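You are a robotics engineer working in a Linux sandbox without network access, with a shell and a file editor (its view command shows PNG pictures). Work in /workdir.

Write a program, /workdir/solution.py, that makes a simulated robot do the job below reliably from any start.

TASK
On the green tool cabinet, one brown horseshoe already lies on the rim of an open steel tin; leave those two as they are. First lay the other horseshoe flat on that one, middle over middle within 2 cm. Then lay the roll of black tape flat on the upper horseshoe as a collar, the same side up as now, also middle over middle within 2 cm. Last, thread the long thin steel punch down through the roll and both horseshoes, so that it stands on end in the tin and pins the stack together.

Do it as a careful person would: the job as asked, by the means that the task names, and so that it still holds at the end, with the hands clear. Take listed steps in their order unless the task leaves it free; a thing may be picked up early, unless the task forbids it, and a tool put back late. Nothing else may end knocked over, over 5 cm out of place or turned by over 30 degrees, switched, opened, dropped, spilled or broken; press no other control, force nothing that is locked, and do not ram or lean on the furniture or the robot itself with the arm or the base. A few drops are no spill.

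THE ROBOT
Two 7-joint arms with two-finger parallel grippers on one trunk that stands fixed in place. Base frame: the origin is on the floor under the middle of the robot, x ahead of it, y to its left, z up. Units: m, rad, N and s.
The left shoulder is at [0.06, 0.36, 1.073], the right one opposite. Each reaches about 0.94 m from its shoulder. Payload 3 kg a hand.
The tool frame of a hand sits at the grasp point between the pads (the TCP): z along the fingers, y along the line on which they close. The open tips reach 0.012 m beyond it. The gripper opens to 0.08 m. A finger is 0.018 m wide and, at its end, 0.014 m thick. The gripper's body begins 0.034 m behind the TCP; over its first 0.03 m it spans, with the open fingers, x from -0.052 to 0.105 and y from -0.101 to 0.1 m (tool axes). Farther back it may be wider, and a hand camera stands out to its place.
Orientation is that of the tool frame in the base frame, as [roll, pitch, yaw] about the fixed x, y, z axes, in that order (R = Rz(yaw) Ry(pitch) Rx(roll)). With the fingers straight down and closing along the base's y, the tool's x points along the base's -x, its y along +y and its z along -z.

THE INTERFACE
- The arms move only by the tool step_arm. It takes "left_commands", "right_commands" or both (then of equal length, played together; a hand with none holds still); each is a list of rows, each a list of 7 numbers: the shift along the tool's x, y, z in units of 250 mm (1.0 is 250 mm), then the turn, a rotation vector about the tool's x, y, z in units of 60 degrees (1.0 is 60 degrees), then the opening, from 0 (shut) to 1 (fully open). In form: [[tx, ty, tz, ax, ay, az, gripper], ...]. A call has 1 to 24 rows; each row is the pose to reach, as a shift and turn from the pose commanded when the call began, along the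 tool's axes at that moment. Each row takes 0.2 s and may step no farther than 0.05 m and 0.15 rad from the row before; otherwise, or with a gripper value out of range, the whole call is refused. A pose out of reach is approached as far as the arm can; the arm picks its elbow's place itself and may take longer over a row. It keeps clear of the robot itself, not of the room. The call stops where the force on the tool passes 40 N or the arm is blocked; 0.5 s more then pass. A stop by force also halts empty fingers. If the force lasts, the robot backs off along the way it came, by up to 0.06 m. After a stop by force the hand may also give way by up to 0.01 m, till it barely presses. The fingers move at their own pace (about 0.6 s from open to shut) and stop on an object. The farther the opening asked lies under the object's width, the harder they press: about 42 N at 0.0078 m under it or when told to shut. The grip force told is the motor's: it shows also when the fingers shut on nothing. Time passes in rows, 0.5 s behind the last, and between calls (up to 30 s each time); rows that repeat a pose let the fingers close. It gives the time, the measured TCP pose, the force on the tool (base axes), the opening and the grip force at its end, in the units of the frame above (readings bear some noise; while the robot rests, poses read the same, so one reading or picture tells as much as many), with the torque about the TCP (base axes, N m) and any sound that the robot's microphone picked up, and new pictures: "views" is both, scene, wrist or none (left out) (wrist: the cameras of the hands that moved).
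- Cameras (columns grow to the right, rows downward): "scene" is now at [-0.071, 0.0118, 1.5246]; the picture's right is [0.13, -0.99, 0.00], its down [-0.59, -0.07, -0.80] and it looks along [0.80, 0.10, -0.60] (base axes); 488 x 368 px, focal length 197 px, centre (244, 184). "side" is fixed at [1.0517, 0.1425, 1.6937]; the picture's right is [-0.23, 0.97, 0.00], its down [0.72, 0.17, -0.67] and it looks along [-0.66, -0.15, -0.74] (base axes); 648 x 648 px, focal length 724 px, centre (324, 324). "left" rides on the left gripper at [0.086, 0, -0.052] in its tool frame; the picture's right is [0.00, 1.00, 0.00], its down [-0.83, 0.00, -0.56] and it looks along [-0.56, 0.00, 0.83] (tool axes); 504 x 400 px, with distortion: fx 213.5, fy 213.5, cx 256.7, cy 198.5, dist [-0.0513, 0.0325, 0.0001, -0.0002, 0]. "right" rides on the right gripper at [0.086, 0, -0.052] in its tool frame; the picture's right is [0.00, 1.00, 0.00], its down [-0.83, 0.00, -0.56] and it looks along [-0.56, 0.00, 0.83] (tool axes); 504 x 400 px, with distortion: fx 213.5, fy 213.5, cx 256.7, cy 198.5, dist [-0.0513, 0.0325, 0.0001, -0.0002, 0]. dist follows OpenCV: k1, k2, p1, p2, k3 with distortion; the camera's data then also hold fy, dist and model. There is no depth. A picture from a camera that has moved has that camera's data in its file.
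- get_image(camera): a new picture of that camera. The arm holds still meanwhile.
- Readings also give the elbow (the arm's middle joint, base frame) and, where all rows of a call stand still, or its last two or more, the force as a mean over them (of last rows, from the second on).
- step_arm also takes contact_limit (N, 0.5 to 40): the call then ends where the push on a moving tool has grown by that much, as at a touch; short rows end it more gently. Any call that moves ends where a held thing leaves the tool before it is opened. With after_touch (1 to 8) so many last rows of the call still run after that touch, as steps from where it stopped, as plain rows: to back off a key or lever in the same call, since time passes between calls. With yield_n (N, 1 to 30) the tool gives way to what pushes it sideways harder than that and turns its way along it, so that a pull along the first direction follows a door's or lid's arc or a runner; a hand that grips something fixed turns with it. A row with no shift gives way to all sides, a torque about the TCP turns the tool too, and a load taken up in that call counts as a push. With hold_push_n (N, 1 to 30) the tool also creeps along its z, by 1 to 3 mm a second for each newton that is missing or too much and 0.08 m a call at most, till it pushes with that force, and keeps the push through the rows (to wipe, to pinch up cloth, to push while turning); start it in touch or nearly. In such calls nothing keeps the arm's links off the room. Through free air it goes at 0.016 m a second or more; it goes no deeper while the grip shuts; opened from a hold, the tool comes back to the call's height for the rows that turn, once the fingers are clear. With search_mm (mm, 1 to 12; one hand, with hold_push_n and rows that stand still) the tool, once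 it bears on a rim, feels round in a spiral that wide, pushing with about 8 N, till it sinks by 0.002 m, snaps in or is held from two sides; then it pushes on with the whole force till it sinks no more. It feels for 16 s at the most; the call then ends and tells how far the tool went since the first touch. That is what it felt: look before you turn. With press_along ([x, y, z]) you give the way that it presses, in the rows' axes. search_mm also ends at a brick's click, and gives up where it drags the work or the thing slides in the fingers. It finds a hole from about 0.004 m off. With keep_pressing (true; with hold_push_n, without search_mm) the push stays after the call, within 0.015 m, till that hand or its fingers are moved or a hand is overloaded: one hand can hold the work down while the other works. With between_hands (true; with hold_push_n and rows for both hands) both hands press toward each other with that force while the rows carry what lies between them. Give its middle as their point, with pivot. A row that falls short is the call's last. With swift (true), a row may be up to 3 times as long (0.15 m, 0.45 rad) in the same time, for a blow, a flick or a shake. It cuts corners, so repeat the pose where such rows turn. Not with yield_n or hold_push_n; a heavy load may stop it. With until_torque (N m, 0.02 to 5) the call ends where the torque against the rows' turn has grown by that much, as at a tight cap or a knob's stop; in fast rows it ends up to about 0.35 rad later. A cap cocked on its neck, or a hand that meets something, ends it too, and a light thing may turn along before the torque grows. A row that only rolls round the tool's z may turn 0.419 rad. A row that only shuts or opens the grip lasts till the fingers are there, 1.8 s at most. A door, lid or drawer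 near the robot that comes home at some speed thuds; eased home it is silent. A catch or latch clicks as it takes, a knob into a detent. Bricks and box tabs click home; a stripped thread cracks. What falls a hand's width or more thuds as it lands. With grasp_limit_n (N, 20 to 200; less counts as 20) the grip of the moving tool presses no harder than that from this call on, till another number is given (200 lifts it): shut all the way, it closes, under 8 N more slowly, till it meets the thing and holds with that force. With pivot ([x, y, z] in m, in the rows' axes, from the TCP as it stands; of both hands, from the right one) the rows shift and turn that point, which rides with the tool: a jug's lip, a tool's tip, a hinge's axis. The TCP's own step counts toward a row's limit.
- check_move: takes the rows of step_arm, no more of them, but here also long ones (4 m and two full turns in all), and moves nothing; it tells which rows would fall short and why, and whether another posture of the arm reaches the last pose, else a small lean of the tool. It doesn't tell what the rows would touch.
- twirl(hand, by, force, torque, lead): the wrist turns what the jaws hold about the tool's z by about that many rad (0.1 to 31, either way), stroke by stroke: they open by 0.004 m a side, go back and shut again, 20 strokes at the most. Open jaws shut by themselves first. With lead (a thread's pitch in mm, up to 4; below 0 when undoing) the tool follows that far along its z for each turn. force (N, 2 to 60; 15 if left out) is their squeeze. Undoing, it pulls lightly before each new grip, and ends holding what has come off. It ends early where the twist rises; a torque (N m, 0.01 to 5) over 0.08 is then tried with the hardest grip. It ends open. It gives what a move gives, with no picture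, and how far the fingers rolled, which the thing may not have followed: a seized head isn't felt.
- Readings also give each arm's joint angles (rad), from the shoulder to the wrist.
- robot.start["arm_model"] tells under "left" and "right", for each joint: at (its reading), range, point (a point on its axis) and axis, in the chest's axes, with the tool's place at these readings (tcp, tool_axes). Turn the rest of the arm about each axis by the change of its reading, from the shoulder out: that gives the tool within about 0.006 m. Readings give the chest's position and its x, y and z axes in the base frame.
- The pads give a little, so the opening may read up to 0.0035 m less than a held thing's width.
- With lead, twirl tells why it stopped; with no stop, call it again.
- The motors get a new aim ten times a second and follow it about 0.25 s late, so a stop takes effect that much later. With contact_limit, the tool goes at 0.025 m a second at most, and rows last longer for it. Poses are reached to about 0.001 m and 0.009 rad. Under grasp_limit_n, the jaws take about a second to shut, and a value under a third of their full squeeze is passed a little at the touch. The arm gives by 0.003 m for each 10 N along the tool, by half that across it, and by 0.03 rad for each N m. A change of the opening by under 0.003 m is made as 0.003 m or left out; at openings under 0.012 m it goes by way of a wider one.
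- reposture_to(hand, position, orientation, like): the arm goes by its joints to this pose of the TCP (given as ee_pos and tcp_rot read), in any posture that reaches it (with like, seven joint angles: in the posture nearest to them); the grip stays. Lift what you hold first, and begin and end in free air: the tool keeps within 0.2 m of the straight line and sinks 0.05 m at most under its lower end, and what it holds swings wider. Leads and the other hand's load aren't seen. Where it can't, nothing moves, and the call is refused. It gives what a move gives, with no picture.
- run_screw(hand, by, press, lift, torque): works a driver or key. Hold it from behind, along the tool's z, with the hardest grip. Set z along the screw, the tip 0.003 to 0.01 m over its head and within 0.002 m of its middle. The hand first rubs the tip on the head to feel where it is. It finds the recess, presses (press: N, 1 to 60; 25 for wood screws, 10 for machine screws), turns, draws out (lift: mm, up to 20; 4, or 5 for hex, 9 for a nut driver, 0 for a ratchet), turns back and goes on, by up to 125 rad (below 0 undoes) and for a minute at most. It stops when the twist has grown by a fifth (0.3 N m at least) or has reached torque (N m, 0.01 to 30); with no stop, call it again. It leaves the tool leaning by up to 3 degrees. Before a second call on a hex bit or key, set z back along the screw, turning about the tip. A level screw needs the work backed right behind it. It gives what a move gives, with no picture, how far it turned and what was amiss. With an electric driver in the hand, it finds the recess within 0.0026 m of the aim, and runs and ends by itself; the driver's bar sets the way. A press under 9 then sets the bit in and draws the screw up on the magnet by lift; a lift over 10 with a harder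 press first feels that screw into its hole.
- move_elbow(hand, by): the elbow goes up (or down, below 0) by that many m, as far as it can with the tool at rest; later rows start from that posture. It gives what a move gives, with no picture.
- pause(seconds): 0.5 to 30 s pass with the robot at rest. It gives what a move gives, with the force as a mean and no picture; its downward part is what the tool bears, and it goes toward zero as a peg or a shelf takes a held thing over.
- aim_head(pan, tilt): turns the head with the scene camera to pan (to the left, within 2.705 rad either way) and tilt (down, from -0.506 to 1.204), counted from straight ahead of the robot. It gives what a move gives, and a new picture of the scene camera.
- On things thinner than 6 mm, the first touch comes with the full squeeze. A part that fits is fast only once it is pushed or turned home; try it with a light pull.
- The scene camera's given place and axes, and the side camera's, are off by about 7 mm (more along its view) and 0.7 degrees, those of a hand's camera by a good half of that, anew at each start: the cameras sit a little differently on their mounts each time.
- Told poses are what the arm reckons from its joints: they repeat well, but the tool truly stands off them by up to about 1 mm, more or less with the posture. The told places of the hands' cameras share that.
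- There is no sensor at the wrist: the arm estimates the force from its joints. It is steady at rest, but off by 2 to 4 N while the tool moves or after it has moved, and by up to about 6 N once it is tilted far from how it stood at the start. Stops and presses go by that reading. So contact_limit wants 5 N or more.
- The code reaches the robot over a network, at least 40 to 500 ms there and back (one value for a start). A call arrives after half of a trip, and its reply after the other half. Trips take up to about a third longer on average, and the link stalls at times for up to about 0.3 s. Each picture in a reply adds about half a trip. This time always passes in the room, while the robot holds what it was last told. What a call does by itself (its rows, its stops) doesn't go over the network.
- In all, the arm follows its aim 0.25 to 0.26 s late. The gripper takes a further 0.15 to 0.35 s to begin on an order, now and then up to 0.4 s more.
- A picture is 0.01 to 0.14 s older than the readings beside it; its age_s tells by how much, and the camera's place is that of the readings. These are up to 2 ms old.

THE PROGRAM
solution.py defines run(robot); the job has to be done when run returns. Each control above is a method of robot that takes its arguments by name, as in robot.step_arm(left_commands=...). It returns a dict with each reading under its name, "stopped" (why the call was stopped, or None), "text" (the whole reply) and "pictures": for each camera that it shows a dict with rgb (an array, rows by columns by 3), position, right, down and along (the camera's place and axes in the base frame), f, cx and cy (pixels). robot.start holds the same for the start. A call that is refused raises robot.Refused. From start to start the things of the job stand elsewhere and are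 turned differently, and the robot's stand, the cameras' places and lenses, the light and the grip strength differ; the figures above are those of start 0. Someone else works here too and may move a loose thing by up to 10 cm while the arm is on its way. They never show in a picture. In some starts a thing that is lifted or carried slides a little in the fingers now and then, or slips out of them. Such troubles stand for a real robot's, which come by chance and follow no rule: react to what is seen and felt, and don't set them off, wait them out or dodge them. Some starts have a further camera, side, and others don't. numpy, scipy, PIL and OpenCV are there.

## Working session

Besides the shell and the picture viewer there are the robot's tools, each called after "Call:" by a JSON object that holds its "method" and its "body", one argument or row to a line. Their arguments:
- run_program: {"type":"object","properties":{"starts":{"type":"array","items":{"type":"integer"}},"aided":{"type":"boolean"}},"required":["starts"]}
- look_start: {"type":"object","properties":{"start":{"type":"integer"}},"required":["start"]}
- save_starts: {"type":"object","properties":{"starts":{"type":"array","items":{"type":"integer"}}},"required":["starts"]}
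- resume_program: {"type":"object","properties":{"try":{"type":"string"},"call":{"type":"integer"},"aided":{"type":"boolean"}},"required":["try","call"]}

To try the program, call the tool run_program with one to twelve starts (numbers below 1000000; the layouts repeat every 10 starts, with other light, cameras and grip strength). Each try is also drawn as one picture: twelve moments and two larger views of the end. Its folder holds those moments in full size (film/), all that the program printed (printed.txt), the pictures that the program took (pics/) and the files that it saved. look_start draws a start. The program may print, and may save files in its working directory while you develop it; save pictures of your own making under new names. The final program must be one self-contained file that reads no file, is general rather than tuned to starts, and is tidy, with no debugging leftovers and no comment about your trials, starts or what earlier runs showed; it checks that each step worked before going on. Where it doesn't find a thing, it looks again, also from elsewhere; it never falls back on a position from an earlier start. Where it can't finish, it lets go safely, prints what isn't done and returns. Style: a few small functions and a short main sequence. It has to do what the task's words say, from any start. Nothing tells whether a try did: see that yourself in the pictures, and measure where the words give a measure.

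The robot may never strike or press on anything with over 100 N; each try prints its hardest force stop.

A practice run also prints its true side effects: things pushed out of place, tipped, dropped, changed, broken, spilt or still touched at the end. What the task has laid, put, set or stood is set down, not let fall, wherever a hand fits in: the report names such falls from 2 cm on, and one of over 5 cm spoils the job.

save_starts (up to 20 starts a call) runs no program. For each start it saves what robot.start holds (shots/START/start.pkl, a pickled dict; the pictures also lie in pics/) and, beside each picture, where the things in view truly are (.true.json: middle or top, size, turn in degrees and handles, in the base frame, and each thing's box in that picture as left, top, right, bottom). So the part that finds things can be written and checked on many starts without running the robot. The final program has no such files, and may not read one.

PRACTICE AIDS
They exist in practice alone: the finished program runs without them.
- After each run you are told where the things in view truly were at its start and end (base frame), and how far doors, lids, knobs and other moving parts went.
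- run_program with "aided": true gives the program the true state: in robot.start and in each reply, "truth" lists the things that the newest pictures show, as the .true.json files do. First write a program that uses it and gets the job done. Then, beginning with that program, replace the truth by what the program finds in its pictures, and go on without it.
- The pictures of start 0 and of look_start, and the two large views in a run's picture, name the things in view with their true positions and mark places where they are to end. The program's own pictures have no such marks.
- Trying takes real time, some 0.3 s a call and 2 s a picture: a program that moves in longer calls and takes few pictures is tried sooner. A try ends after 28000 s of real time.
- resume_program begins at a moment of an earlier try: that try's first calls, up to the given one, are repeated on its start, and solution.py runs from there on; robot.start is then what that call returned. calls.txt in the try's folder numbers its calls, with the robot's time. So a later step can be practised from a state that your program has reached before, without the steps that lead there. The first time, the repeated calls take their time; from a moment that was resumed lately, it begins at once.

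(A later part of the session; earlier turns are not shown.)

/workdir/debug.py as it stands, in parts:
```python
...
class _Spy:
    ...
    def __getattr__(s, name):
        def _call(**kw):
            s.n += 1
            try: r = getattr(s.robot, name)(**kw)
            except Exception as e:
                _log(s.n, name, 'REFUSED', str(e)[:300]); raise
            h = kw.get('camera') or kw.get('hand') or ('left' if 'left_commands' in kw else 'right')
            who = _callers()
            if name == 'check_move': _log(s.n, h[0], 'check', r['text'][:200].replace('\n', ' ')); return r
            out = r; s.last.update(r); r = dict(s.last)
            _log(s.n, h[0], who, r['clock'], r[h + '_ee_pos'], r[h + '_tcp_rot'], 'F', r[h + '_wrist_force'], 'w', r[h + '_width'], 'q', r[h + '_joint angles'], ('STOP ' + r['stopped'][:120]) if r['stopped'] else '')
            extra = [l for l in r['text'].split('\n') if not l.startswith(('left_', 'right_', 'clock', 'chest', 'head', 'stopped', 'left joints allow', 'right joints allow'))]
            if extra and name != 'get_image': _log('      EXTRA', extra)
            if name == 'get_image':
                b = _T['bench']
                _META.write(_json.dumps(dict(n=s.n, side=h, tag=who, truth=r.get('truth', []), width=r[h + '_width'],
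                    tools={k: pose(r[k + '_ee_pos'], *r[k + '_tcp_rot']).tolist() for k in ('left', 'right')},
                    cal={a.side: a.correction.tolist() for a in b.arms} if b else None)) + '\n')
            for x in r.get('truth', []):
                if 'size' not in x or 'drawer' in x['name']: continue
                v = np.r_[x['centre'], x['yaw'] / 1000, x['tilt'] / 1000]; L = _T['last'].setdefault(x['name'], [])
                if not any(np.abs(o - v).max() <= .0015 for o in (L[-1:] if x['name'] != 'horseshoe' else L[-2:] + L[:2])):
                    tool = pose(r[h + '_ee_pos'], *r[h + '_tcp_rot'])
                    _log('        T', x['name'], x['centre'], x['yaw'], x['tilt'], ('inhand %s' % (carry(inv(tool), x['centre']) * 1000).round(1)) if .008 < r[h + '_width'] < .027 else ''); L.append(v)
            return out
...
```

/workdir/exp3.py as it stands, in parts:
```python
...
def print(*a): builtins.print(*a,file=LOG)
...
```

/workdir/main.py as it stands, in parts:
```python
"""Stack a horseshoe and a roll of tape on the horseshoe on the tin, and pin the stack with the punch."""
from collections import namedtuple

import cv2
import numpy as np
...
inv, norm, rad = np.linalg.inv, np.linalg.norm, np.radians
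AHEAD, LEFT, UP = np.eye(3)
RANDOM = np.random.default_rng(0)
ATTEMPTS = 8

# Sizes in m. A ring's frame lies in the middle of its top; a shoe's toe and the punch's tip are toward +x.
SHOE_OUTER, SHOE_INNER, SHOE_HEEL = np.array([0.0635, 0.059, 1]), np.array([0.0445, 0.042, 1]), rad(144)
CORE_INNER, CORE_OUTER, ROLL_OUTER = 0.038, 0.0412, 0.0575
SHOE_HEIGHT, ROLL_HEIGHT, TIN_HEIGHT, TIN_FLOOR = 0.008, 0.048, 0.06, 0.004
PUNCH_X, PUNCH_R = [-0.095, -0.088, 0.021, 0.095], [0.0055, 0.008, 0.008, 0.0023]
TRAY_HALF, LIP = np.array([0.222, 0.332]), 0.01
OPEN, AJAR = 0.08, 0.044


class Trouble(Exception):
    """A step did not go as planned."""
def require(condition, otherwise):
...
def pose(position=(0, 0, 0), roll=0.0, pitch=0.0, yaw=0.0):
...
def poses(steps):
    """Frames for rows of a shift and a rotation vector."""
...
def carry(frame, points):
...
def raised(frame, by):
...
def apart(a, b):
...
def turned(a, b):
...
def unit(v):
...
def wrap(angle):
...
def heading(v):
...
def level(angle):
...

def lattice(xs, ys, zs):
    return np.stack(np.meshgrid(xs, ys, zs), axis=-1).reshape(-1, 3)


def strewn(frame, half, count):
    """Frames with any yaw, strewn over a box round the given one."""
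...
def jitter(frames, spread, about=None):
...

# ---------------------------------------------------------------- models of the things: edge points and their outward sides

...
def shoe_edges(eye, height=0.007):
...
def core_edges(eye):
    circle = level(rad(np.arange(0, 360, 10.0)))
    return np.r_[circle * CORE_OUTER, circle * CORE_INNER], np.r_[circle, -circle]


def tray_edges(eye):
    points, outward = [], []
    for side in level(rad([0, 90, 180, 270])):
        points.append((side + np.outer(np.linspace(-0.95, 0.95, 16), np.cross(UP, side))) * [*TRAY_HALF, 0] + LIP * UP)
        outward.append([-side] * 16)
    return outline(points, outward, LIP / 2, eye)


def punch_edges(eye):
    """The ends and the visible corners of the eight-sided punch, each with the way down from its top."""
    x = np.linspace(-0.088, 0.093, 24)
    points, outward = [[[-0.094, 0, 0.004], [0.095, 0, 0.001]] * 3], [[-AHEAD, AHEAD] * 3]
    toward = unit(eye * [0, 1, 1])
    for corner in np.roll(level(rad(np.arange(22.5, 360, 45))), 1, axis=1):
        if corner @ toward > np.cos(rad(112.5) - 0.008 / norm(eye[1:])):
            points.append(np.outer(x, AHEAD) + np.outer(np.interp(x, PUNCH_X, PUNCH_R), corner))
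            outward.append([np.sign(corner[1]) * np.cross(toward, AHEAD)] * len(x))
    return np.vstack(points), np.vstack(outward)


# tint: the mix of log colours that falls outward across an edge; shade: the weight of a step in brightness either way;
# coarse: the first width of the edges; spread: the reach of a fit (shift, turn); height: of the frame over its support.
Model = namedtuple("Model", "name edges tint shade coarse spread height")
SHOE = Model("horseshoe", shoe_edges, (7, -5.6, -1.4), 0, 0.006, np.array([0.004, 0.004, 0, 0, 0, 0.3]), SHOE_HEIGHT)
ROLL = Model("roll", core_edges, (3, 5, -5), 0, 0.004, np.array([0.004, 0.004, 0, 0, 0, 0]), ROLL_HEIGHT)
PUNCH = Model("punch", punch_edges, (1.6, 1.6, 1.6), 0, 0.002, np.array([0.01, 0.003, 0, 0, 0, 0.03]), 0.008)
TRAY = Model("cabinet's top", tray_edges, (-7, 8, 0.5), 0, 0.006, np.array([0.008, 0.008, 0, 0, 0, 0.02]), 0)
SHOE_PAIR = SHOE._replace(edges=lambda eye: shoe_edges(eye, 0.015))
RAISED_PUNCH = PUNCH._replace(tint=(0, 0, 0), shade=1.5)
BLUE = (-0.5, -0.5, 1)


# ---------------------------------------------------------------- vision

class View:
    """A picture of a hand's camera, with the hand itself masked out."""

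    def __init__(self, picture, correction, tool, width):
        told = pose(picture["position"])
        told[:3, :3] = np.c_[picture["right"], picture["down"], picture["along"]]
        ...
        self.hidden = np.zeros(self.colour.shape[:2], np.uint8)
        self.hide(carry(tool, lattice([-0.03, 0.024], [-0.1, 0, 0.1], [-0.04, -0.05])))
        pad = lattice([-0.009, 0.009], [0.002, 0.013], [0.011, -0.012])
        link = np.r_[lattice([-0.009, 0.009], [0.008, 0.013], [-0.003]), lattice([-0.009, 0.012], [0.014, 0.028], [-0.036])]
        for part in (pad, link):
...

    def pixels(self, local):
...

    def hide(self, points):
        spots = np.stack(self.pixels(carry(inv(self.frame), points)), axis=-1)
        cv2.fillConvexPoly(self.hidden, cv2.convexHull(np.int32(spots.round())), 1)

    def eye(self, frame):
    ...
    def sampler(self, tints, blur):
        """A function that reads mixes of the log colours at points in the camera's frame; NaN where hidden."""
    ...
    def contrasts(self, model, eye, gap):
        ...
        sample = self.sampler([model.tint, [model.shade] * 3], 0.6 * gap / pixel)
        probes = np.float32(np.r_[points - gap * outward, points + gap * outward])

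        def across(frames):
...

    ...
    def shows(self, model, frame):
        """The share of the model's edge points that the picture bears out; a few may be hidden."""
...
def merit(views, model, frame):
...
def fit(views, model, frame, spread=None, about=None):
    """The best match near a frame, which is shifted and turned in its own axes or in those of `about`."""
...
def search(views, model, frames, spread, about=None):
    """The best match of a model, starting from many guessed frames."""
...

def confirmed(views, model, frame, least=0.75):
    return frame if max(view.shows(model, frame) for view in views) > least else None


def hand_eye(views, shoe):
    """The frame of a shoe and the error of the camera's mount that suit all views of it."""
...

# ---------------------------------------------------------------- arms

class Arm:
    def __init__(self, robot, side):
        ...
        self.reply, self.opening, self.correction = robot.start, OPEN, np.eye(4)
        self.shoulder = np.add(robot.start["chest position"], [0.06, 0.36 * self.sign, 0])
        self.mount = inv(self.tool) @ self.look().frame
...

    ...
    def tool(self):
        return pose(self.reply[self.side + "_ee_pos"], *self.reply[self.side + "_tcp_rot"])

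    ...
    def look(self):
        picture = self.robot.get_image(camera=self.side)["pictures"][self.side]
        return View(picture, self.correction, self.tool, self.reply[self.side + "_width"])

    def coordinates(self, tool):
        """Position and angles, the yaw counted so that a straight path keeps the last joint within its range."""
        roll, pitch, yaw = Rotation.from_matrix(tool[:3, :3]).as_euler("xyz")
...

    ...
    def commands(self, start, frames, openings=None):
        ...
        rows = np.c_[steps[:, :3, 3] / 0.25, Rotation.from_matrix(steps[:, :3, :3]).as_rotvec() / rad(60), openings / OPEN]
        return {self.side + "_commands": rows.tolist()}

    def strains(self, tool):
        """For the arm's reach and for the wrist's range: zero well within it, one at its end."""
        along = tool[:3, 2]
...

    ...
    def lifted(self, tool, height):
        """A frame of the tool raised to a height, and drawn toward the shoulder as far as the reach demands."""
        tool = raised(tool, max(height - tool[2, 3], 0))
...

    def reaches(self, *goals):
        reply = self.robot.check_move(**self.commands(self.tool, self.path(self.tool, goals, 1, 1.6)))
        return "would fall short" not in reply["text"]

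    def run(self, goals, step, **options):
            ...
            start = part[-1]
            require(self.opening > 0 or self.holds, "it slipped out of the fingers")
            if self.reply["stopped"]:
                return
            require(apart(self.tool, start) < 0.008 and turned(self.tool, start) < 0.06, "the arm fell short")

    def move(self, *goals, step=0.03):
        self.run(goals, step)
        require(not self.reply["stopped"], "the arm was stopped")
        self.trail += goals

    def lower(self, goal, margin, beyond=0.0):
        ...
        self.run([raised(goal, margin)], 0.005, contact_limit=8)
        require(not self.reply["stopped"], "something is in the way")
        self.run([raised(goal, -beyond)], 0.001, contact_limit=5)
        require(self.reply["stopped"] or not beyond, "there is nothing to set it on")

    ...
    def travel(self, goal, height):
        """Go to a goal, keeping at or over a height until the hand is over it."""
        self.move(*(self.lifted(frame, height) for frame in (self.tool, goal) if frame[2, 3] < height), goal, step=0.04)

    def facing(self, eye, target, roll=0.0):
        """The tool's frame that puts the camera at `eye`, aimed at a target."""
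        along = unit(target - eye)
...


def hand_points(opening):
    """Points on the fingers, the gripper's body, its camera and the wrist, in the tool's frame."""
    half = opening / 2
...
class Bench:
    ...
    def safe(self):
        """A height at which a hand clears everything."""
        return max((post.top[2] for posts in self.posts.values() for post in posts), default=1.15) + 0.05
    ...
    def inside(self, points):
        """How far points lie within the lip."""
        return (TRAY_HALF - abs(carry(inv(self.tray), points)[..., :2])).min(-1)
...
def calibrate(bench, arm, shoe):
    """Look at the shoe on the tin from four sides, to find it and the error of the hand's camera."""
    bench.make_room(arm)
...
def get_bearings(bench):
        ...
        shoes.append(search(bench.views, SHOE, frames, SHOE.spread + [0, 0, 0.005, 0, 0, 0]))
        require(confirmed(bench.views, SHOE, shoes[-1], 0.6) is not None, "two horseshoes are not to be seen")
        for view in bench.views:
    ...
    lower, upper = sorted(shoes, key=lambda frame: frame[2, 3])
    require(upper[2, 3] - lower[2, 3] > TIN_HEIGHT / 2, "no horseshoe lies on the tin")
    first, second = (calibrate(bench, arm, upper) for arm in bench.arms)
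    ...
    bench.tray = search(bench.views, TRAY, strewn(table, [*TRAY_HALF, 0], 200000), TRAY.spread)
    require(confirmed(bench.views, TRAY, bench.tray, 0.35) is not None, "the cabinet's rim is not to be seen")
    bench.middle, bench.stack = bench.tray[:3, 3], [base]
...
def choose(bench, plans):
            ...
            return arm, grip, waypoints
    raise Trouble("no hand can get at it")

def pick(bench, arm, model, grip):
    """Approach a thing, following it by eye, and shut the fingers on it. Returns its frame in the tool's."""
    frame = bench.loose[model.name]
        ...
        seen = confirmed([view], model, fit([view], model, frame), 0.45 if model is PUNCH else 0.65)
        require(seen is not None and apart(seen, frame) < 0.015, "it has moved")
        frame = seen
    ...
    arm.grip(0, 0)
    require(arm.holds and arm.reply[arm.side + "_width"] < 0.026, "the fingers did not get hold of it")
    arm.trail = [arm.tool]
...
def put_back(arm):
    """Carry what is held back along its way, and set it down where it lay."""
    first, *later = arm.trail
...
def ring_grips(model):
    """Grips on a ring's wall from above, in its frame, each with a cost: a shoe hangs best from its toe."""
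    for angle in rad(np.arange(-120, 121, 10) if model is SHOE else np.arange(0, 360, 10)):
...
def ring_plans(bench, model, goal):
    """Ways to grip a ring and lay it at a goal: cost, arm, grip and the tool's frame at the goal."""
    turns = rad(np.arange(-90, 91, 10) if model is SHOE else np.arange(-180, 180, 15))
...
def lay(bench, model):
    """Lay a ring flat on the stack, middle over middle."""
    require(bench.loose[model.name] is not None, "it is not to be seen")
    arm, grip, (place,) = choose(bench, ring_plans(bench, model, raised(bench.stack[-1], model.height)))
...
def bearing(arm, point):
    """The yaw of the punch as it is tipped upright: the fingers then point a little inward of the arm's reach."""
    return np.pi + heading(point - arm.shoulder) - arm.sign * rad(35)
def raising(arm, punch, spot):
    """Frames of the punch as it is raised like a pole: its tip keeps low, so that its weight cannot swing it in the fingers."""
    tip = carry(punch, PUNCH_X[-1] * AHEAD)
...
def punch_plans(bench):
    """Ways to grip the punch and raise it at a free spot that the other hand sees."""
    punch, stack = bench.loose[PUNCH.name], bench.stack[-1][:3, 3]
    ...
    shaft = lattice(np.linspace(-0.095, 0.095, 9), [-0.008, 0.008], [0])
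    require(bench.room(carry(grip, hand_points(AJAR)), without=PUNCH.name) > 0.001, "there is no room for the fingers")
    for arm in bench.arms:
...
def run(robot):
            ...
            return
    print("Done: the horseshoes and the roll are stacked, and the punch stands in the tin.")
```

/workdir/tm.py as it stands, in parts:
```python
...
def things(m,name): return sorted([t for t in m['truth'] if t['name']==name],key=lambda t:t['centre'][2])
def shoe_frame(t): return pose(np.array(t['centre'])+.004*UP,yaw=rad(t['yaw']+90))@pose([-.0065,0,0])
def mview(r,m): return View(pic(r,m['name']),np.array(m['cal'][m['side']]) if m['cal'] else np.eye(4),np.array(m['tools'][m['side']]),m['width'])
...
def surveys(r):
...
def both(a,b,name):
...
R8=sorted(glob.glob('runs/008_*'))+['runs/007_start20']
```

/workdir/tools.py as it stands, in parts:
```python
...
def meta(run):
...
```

View /workdir/pics/sheet.png

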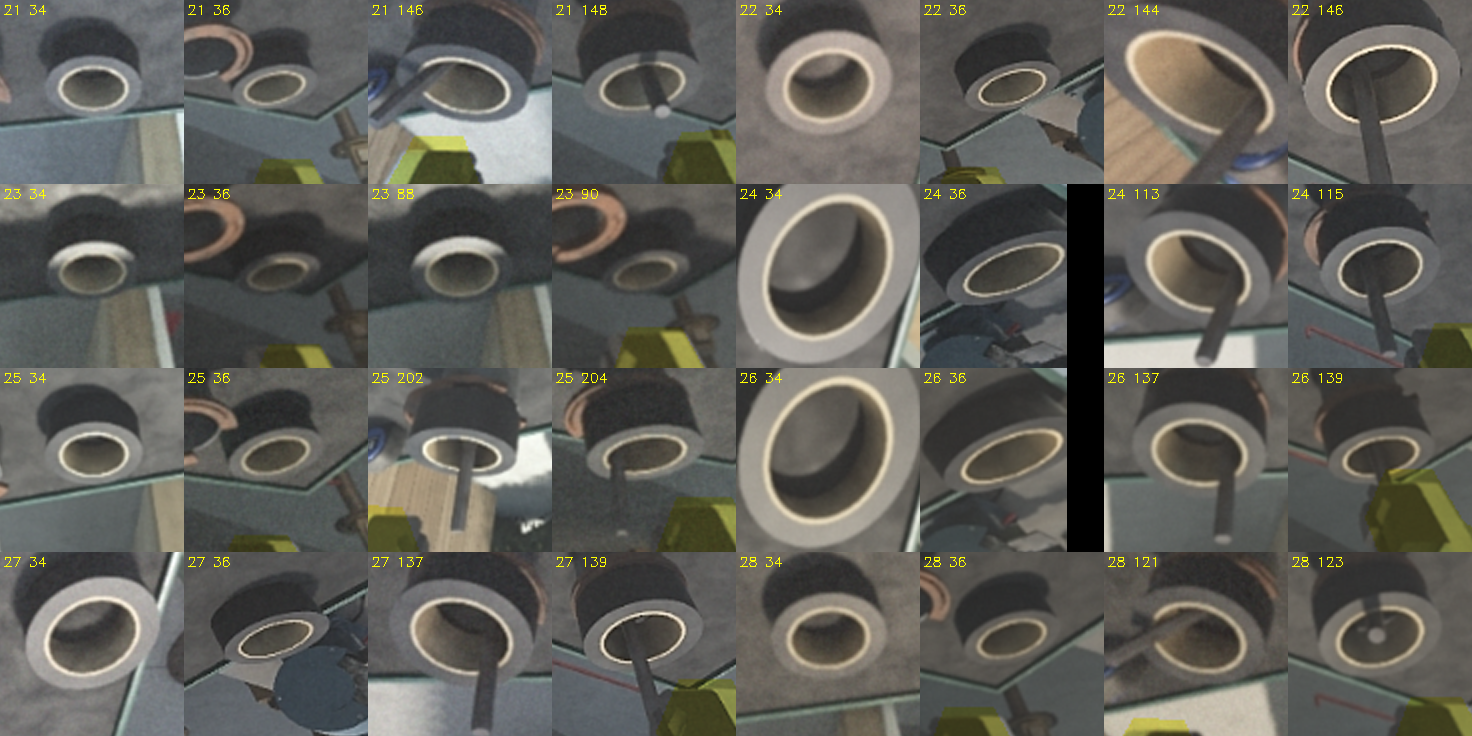

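```bash
cd /workdir && cp main.py main_v1.py && python - <<'E'
s=open('main.py').read()
head=s[:s.index("# ---------------------------------------------------------------- arms")]
def rep(a,b):
    global head
    assert head.count(a)==1,(head.count(a),a)
    head=head.replace(a,b)
rep("from collections import namedtuple\n","from collections import namedtuple\nfrom copy import copy\n")
rep("ATTEMPTS = 8\n","ROUNDS = 24\n")
rep('''def lattice(xs, ys, zs):''','''def circle(count):
    return level(np.arange(count) * 2 * np.pi / count)


def tilt(frame):
    return np.arccos(min(frame[2, 2], 1))


def offset(a, b):
    """The level way from one frame to another."""
    return (b[:3, 3] - a[:3, 3]) * [1, 1, 0]


def lattice(xs, ys, zs):''')
rep('''    circle = level(rad(np.arange(0, 360, 10.0)))
    return np.r_[circle * CORE_OUTER, circle * CORE_INNER], np.r_[circle, -circle]
''','''    """The two edges of the top of the roll's cardboard core."""
    return np.r_[circle(36) * CORE_OUTER, circle(36) * CORE_INNER], np.r_[circle(36), -circle(36)]
''')
rep("for side in level(rad([0, 90, 180, 270])):","for side in circle(4):")
rep('''def punch_edges(eye):''','''def punch_edges(eye, end=0.093):''')
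rep('''    x = np.linspace(-0.088, 0.093, 24)
    points, outward = [[[-0.094, 0, 0.004], [0.095, 0, 0.001]] * 3], [[-AHEAD, AHEAD] * 3]
''','''    x = np.linspace(-0.088, end, 24)
    points, outward = [[[-0.094, 0, 0.004], [end + 0.002, 0, 0.001]] * 3], [[-AHEAD, AHEAD] * 3]
''')
a=head.index("# tint: the mix"); b=head.index("# ---------------------------------------------------------------- vision")
head=head[:a]+'''# tint: the mix of log colours that falls outward across an edge; shade: the weight of a step in brightness either way;
# coarse: the first width of the edges; body: how far inside an edge the thing may be probed;
# spread: the reach of a fit (shift, turn); height: of the frame over what the thing lies on.
Model = namedtuple("Model", "name edges tint shade coarse body spread height")
SHOE = Model("horseshoe", shoe_edges, (7, -5.6, -1.4), 0, 0.006, 0.009, np.array([0.004, 0.004, 0, 0, 0, 0.3]), SHOE_HEIGHT)
ROLL = Model("roll", core_edges, (3, 5, -5), 0, 0.004, 0.0016, np.array([0.004, 0.004, 0, 0, 0, 0]), ROLL_HEIGHT)
PUNCH = Model("punch", punch_edges, (1.6, 1.6, 1.6), 0, 0.002, 0.004, np.array([0.01, 0.003, 0, 0, 0, 0.03]), 0.008)
TRAY = Model("rim", tray_edges, (-7, 8, 0.5), 0, 0.006, 0.006, np.array([0.008, 0.008, 0, 0, 0, 0.02]), 0)
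SHOE_PAIR = SHOE._replace(edges=lambda eye: shoe_edges(eye, 0.015))
RAISED_PUNCH = PUNCH._replace(tint=(0, 0, 0), shade=1.5)
PUNCH_HEAD = RAISED_PUNCH._replace(edges=lambda eye: punch_edges(eye, -0.005))
ASKEW = np.array([0, 0, 0.004, 0.08, 0.08, 0])
BLUE = (-0.5, -0.5, 1)


'''+head[b:]
rep('''        self.hide(carry(tool, lattice([-0.03, 0.024], [-0.1, 0, 0.1], [-0.04, -0.05])))
''','''        self.hide(carry(tool, lattice([-0.03, 0.024], [-0.1, 0, 0.1], [-0.04, -0.05])))
''')
rep('''    def hide(self, points):
        spots = np.stack(self.pixels(carry(inv(self.frame), points)), axis=-1)
        cv2.fillConvexPoly(self.hidden, cv2.convexHull(np.int32(spots.round())), 1)
''','''    def spots(self, points):
        return np.int32(np.stack(self.pixels(carry(inv(self.frame), points)), axis=-1).round())

    def hide(self, points):
        cv2.fillConvexPoly(self.hidden, cv2.convexHull(self.spots(points)), 1)

    def masked(self, solids, borders=()):
        """A copy in which convex solids are hidden, and all that lies outside any of the borders."""
        view = copy(self)
        view.hidden = self.hidden.copy()
        for solid in solids:
            view.hide(solid)
        for border in borders:
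            view.hidden |= cv2.fillPoly(np.ones_like(self.hidden), [self.spots(border)], 0)
        return view
''')
rep('''        probes = np.float32(np.r_[points - gap * outward, points + gap * outward])
''','''        reach = gap / np.maximum(norm(np.cross(outward, unit(eye - points)), axis=1, keepdims=True), 0.4)
        probes = np.float32(np.r_[points - np.minimum(reach, model.body) * outward, points + reach * outward])
''')
rep('''def confirmed(views, model, frame, least=0.75):
    return frame if max(view.shows(model, frame) for view in views) > least else None
''','''def confirmed(views, model, frame, least):
    return max(view.shows(model, frame) for view in views) > least


def settled(views, model, frame):
    """A ring's level frame, or a tilted one where that suits the views clearly better."""
    free = fit(views, model, frame, model.spread + ASKEW)
    return free if tilt(free) > rad(6) and merit(views, model, free) > 1.15 * merit(views, model, frame) else frame
''')
open('part1.py','w').write(head)
E
cat > part2.py <<'E'
# ---------------------------------------------------------------- arms

class Arm:
    def __init__(self, robot, side):
        self.robot, self.side, self.sign = robot, side, 1 if side == "left" else -1
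        self.reply, self.opening, self.correction = robot.start, OPEN, np.eye(4)
        self.shoulder = np.add(robot.start["chest position"], [0.06, 0.36 * self.sign, 0])
        self.mount = inv(self.tool) @ self.look().frame
        self.trail = []

    @property
    def tool(self):
        return pose(self.reply[self.side + "_ee_pos"], *self.reply[self.side + "_tcp_rot"])

    @property
    def width(self):
        return self.reply[self.side + "_width"]

    @property
    def holds(self):
        return self.opening == 0 and self.width > 0.008

    def look(self):
        return View(self.robot.get_image(camera=self.side)["pictures"][self.side], self.correction, self.tool, self.width)

    def coordinates(self, tool):
        """Position and angles, the yaw counted so that a straight path keeps the last joint within its range."""
        roll, pitch, yaw = Rotation.from_matrix(tool[:3, :3]).as_euler("xyz")
        middle = np.pi + heading(tool[:3, 3] - self.shoulder) - self.sign * np.pi / 4
        return np.r_[tool[:3, 3], roll % (2 * np.pi), pitch, middle + wrap(yaw - middle)]

    def path(self, start, goals, step, turn):
        frames = []
        for a, b in zip(map(self.coordinates, [start, *goals]), map(self.coordinates, goals)):
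            count = int(max(norm(b[:3] - a[:3]) / step, abs(b[3:] - a[3:]).sum() / turn)) + 1
            frames += [pose(c[:3], *c[3:]) for c in np.linspace(a, b, count + 1)[1:]]
        return frames

    def commands(self, start, frames, openings=None):
        steps = inv(start) @ np.array(frames)
        openings = np.broadcast_to(self.opening if openings is None else openings, len(frames))
        rows = np.c_[steps[:, :3, 3] / 0.25, Rotation.from_matrix(steps[:, :3, :3]).as_rotvec() / rad(60), openings / OPEN]
        return {self.side + "_commands": rows.tolist()}

    def strains(self, tool):
        """For the arm's reach and for the wrist's range: zero well within it, one at its end."""
        along = tool[:3, 2]
        back = self.shoulder - tool[:3, 3] + 0.207 * along
        side = unit(back - along * (along @ back))
        twist = self.sign * np.arctan2(side @ tool[:3, 1], side @ tool[:3, 0])
        return (norm(back - 0.088 * side) - 0.62) / 0.095, (abs(wrap(twist + np.pi / 4)) - 2.0) / 0.75

    def strain(self, tool):
        return max(*self.strains(tool), 0)

    def lifted(self, tool, height):
        """A frame of the tool raised to a height, and drawn toward the shoulder as far as the reach demands."""
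        tool = raised(tool, max(height - tool[2, 3], 0))
        for _ in range(50):
            if self.strains(tool)[0] > 0.85:
                tool = pose(0.004 * level(heading(self.shoulder - tool[:3, 3]))) @ tool
        return tool

    def facing(self, eye, target, roll=0.0):
        """The tool's frame that puts the camera at `eye`, aimed at a target."""
        along = unit(target - eye)
        right = unit(np.cross(UP, along))
        camera = pose(eye)
        camera[:3, :3] = np.c_[right, np.cross(along, right), along]
        return camera @ pose(yaw=roll) @ inv(self.mount)

    def reaches(self, *goals):
        reply = self.robot.check_move(**self.commands(self.tool, self.path(self.tool, goals, 1, 1.6)))
        return "would fall short" not in reply["text"]

    def run(self, goals, step, **options):
        """Go through the goals. Returns whether the hand was stopped on the way."""
        start = self.tool
        frames = self.path(start, goals, step, 0.13)
        for first in range(0, len(frames), 24):
            part = frames[first:first + 24]
            self.reply = self.robot.step_arm(**self.commands(start, part), **options)
            start = part[-1]
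            require(self.opening > 0 or self.holds, "it slipped out of the fingers")
            if self.reply["stopped"]:
                return True
            require(apart(self.tool, start) < 0.008 and turned(self.tool, start) < 0.06, "the arm fell short")
        return False

    def move(self, *goals, step=0.02):
        require(not self.run(goals, step), "the arm was stopped")
        self.trail += goals

    def travel(self, goal, height):
        """Go to a goal, keeping at or over a height until the hand is over it."""
        self.move(*(self.lifted(frame, height) for frame in (self.tool, goal) if frame[2, 3] < height), goal, step=0.04)

    def set_down(self, goal, margin):
        """Lower what is held until it bears on something, which has to be within a margin over the goal."""
        self.run([raised(goal, 0.008)], 0.003, contact_limit=7)
        require(self.tool[2, 3] - goal[2, 3] < margin, "something is in the way")
        require(self.run([raised(goal, -0.016)], 0.001, contact_limit=5), "there is nothing to set it on")

    def grip(self, *openings):
        self.opening = openings[-1]
        self.reply = self.robot.step_arm(**self.commands(self.tool, [self.tool] * len(openings), openings))

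    def release(self, *openings):
        """Open the fingers and draw them back."""
        self.grip(*openings)
        self.move(self.tool @ pose(-0.06 * UP), step=0.015)


def hand_points(opening):
    """Points on the fingers, the gripper's body, its camera and the wrist, in the tool's frame."""
    half = opening / 2
    return np.r_[lattice([-0.009, 0.009], [-half - 0.014, -half, half, half + 0.014], [0.012]),
                 lattice([-0.009, 0.009], [-half - 0.026, half + 0.026], [-0.015]),
                 lattice([-0.032, 0, 0.032], np.linspace(-0.102, 0.102, 13), [-0.034, -0.07]),
                 lattice(np.linspace(-0.052, 0.105, 9), [-0.025, 0, 0.025], [-0.034, -0.07]),
                 lattice([-0.05, 0, 0.05], [-0.05, 0, 0.05], [-0.11, -0.16, -0.21])]


# ---------------------------------------------------------------- what is known of the cabinet's top

class Bench:
    """The arms, the frames of the things, and the tops of the upright posts that stand for them as obstacles."""

    def __init__(self, robot):
        self.arms = [Arm(robot, "left"), Arm(robot, "right")]
        self.middle = np.array([0.65, 0.0, 0.95])
        self.tray = None
        self.places, self.posts, self.views = {}, {}, []
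        self.setbacks = 0

    @property
    def safe(self):
        """A height at which a hand clears everything."""
        return self.middle[2] + 0.24

    def other(self, arm):
        return self.arms[arm is self.arms[0]]

    def vantage(self, arm):
        return np.array([0.4, 0.24 * arm.sign, self.middle[2] + 0.37])

    def berth(self, arm):
        """Where a hand is out of the other one's way and still overlooks the top."""
        return arm.facing(self.vantage(arm) + [-0.02, 0.18 * arm.sign, 0.04], self.middle + 0.1 * AHEAD)

    def park(self, arm):
        if apart(arm.tool, self.berth(arm)) > 0.01:
            arm.travel(self.berth(arm), self.safe)

    def watch(self, arm, target, aside=(0, 0, 0)):
        arm.opening = OPEN
        arm.travel(arm.facing(self.vantage(arm) + aside, target), self.safe)
        return arm.look()

    def survey(self):
        """Look over the top with both hands, the one that has been at work first; after a setback from other places."""
        aside = min(self.setbacks, 1) * RANDOM.uniform([0, -0.03, -0.05], [0.12, 0.05, 0.03])
        arms = sorted(self.arms, key=lambda arm: arm.tool[2, 3])
        self.views = [self.watch(arm, self.middle + [0.14, 0.13 * arm.sign, 0], aside * [1, arm.sign, 1]) for arm in arms]

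    def note(self, model, frame, name=None):
        name = name or model.name
        self.places[name] = frame
        self.posts.pop(name, None)
        if frame is not None:
            shape = lattice(np.linspace(-0.088, 0.088, 13), [0], [0.008]) if model is PUNCH else 0.051 * circle(24)
            self.posts[name] = carry(frame, shape)

    def tops(self, names):
        return np.vstack([np.empty((0, 3))] + [tops for name, tops in self.posts.items() if name in names])

    def solids(self, *names, depth=np.inf):
        """The posts of things as convex solids, down to the mat or to a depth."""
        rim = (POST_RADIUS + 0.004) * circle(8)
        return [np.r_[top + rim, top + rim - min(top[2] - self.middle[2], depth) * UP] for top in self.tops(names)]

    def inside(self, points):
        """How far points lie within the lip."""
        return (TRAY_HALF - abs(carry(inv(self.tray), points)[..., :2])).min(-1)

    def room(self, points, *without):
        """The least distance of points from the lip and from the things; negative also under the mat."""
        heights, tops = points[:, 2] - self.middle[2], self.tops(self.posts.keys() - without)
        to_lip = np.maximum(abs(self.inside(points) + LIP / 2) - LIP / 2, heights - LIP)
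        to_posts = np.maximum(norm(points[:, None, :2] - tops[:, :2], axis=2) - POST_RADIUS, points[:, None, 2] - tops[:, 2])
        return min(to_lip.min(), to_posts.min(initial=1), 1 if heights.min() > 0 else -1)

    def on_stack(self, frame):
        base = self.places["base"]
        return frame is not None and frame[2, 3] > base[2, 3] - 0.005 and norm(offset(base, frame)) < 0.06


# ---------------------------------------------------------------- finding the things

def calibrate(bench, arm, shoe):
    """Look at the shoe on the tin from four sides, to find it and the error of the hand's camera."""
    bench.park(bench.other(arm))
    arm.correction, views, target = np.eye(4), [], shoe[:3, 3]
    for distance, swing, slope, roll, beyond in ((0.3, 0, 45, 0, 0), (0.2, 0, 45, 60, 0), (0.18, 20, 55, 0, 0.07), (0.2, 0, 45, -60, 0)):
        along = level(heading(target - arm.shoulder) + rad(swing)) * np.sin(rad(slope)) - UP * np.cos(rad(slope))
        arm.move(arm.facing(target - distance * along, target + beyond * UP, rad(roll)), step=0.04)
        views.append(arm.look())
    shoe, arm.correction = hand_eye(views, shoe)
    bench.park(arm)
    return shoe


def find_base(views, middle):
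    """The shoe on the tin, which is the higher one of the two."""
    shoes = []
    for _ in range(2):
        shoe = search(views, SHOE, strewn(pose(middle + 0.05 * UP), [0.3, 0.45, 0.12], 200000), SHOE.spread + [0, 0, 0.005, 0, 0, 0])
        require(confirmed(views, SHOE, shoe, 0.6), "two horseshoes are not to be seen")
        views = [view.masked([carry(shoe, 0.07 * circle(18))]) for view in views]
        shoes.append(shoe)
    lower, upper = sorted(shoes, key=lambda frame: frame[2, 3])
    require(upper[2, 3] - lower[2, 3] > TIN_HEIGHT / 2, "no horseshoe lies on the tin")
    return upper


def find_measure(bench):
    """The posts of the tape measure, which is the one blue thing on the top."""
    points = carry(bench.tray, lattice(*(np.arange(-half, half, 0.005) for half in TRAY_HALF), [0.035]))
    blues = [view.sampler([BLUE, BLUE], 3)(carry(inv(view.frame), points)[None])[0, :, 0] for view in bench.views]
    blue = np.nan_to_num(blues).mean(0)
    return points[blue.argmax()] + [0.016, 0, 0.035] + np.r_[0.033 * circle(14), 0.012 * circle(4)] if blue.max() > 0.2 else points[:0]


def get_bearings(bench):
    """Find the shoe on the tin, and from it the cabinet's top."""
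    bench.survey()
    guess = find_base(bench.views, bench.middle)
    first, second = (calibrate(bench, arm, guess) for arm in bench.arms)
    base = pose((first[:3, 3] + second[:3, 3]) / 2 - 0.0015 * UP, yaw=heading(second[:3, 0]))
    bench.survey()
    tray = search(bench.views, TRAY, strewn(raised(base, -TIN_HEIGHT - SHOE_HEIGHT), [*TRAY_HALF, 0], 200000), TRAY.spread)
    require(confirmed(bench.views, TRAY, tray, 0.35), "the cabinet's rim is not to be seen")
    bench.tray, bench.middle = tray, tray[:3, 3]
    bench.note(SHOE, base, "base")
    bench.posts["measure"] = find_measure(bench)


def search_stack(bench, views, model, height):
    """The best match for a level ring at a height over the base, wherever the tin stands now."""
    return search(views, model, strewn(raised(bench.places["base"], height), [0.11, 0.11, 0], 15000), model.spread)


def search_mat(bench, views, model, count):
    return search(views, model, strewn(raised(bench.tray, model.height), [*TRAY_HALF, 0], count), model.spread)


def find_leaning(bench, views, model):
    """A ring that has fallen and leans on something, with its lowest point on the mat; or None."""
    count = 400000
    lean = RANDOM.uniform(rad(8), rad(60), (count, 1))
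    steps = np.c_[(0.058 * np.sin(lean) + model.height * np.cos(lean)) * UP, lean * level(RANDOM.uniform(0, 2 * np.pi, count))]
    frames = strewn(bench.tray, [*(TRAY_HALF - 0.04), 0], count) @ poses(steps)
    frame = search(views, model, frames, model.spread + ASKEW)
    return frame if confirmed(views, model, frame, 0.65) else None


def find_roll(bench):
    views = bench.views
    guesses = search_stack(bench, views, ROLL, SHOE_HEIGHT + ROLL_HEIGHT), search_mat(bench, views, ROLL, 50000)
    frame = settled(views, ROLL, max(guesses, key=lambda guess: merit(views, ROLL, guess)))
    if np.mean([view.shows(ROLL, frame) for view in views]) > 0.55:
        return frame
    return find_leaning(bench, [view.masked(bench.solids("base")) for view in views], ROLL)


def find_shoe(bench):
    """The other shoe, on the mat or on the base; or None. Where the base lies bare, it is followed, too."""
    views = [view.masked(bench.solids("roll")) for view in bench.views]
    single, pair = search_stack(bench, views, SHOE, 0), search_stack(bench, views, SHOE_PAIR, SHOE_HEIGHT)
    stacked = merit(views, SHOE_PAIR, pair) > merit(views, SHOE, single) and confirmed(views, SHOE_PAIR, pair, 0.5)
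    bench.note(SHOE, pair if stacked else single)
    rest = [view.masked(bench.solids("horseshoe", depth=2 * SHOE_HEIGHT)) for view in views]
    shoe = settled(rest, SHOE, search_mat(bench, rest, SHOE, 50000))
    if not confirmed(rest, SHOE, shoe, 0.75):
        shoe = find_leaning(bench, rest, SHOE)
    if shoe is None:
        return pair if stacked else None
    if confirmed(views, SHOE, single, 0.7) and apart(single, bench.places["base"]) > 0.005:
        bench.note(SHOE, single, "base")
    return shoe


def within_lip(bench, punch):
    """A lying punch, shifted along itself where an end would lie beyond the lip."""
    head, tip = np.minimum(bench.inside(carry(punch, np.outer([PUNCH_X[0], PUNCH_X[-1]], AHEAD))), 0)
    return punch @ pose(np.clip(tip - head, -0.025, 0.025) * AHEAD)


def find_lying_punch(bench):
    corners = carry(bench.tray, np.array([[1, 1, 0], [-1, 1, 0], [-1, -1, 0], [1, -1, 0]]) * [*TRAY_HALF, 0])
    border = np.vstack(np.linspace(corners, np.roll(corners, -1, axis=0), 12, axis=1))
    solids = bench.solids("base", "horseshoe", "roll", "measure")
    views = [view.masked(solids, [border, border + (LIP + 0.002) * UP]) for view in bench.views]
    punch = within_lip(bench, search_mat(bench, views, PUNCH, 250000))
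    return punch if confirmed(views, PUNCH, punch, 0.55) else None


def find_standing_punch(bench):
    """The punch as it stands on the tin's floor and sticks out of the roll, or None."""
    roll, count = bench.places["roll"][:3, 3], 30000
    tips, necks = (reach * np.sqrt(RANDOM.random((count, 1))) * level(RANDOM.uniform(0, 2 * np.pi, count)) for reach in (0.04, 0.032))
    depth = (roll[2] - bench.middle[2] - TIN_FLOOR) * UP
    frames = poses(np.c_[roll - depth + tips, np.cross(UP, unit(depth + necks - tips))]) @ UPRIGHT
    neck = pose(roll)
    punch = search(bench.views, PUNCH_HEAD, frames, np.array([0.002, 0.002, 0.001, 0.02, 0.02, 0]), neck)
    return punch if confirmed(bench.views, PUNCH_HEAD, punch, 0.6) else None


def inspect(bench):
    """Look where each thing is now. Returns the things that are not yet in their places, in their order."""
    bench.survey()
    bench.note(ROLL, find_roll(bench))
    covered = bench.on_stack(bench.places["roll"])
    if not covered:
        bench.note(SHOE, find_shoe(bench))
    bench.note(PUNCH, find_lying_punch(bench))
    base, shoe, roll = (bench.places.get(name) for name in ("base", "horseshoe", "roll"))
    if covered and bench.places["punch"] is None and find_standing_punch(bench) is not None:
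        return [] if norm(offset(shoe, roll)) < 0.02 else [ROLL]
    for number, (ring, below) in enumerate(((shoe, base), (roll, shoe))):
        if not (bench.on_stack(ring) and norm(offset(below, ring)) < 0.012 and tilt(ring) < rad(6)):
            return [SHOE, ROLL, PUNCH][number:]
    return [PUNCH]


# ---------------------------------------------------------------- picking up and holding

def choose(bench, plans):
    """The cheapest plan that its arm can carry out; after setbacks other ones get a chance."""
    plans = sorted(plans, key=lambda plan: plan[0] + 0.3 * bench.setbacks * RANDOM.random())
    for _, arm, grip, waypoints in plans[:40]:
        bench.park(bench.other(arm))
        if arm.reaches(arm.lifted(grip, bench.safe), grip, *waypoints[::len(waypoints) // 4 + 1], waypoints[-1]):
            return arm, grip, waypoints
    raise Trouble("no hand can get at it")


def pick(bench, arm, model, grip):
    """Approach a thing, following it by eye, and shut the fingers on it. Returns its frame in the tool's."""
    frame = bench.places[model.name]
    held = inv(grip) @ frame
    spread = model.spread + ASKEW / 2 * (tilt(frame) > rad(1))
    arm.opening = AJAR
    for back, height in ((0.1, bench.safe), (0.045 if model is ROLL else 0.03, 0)):
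        arm.travel(frame @ inv(held) @ pose(-back * UP), height)
        view = arm.look()
        seen = fit([view], model, frame, spread)
        require(confirmed([view], model, seen, 0.45 if model is PUNCH else 0.55) and apart(seen, frame) < 0.02, "it has moved")
        frame = within_lip(bench, seen) if model is PUNCH else seen
    grip = frame @ inv(held)
    require(not arm.run([grip @ pose(-0.003 * UP)], 0.005, contact_limit=8), "something is in the way")
    arm.run([grip], 0.001, contact_limit=5)
    arm.grip(0, 0)
    arm.trail = [arm.tool]
    require(arm.holds and arm.width < 0.026, "the fingers did not get hold of it")
    return inv(arm.tool) @ frame


def put_back(arm):
    """Carry what is held back along its way, and set it down where it lay."""
    first, *later = arm.trail
    if arm.tool[2, 3] > first[2, 3] + 0.01:
        arm.move(*(frame for frame in later[::-1] if frame[2, 3] > first[2, 3] + 0.03), raised(first, 0.03))
    arm.set_down(first, 0.04)


def recover(bench, arm):
    """After a setback, set down what a hand holds and get it clear of the things."""
    with suppress(Trouble):
        if arm.holds:
            put_back(arm)
    with suppress(Trouble):
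        if arm.holds:
            arm.run([raised(arm.tool, bench.middle[2] - arm.tool[2, 3])], 0.003, contact_limit=6)
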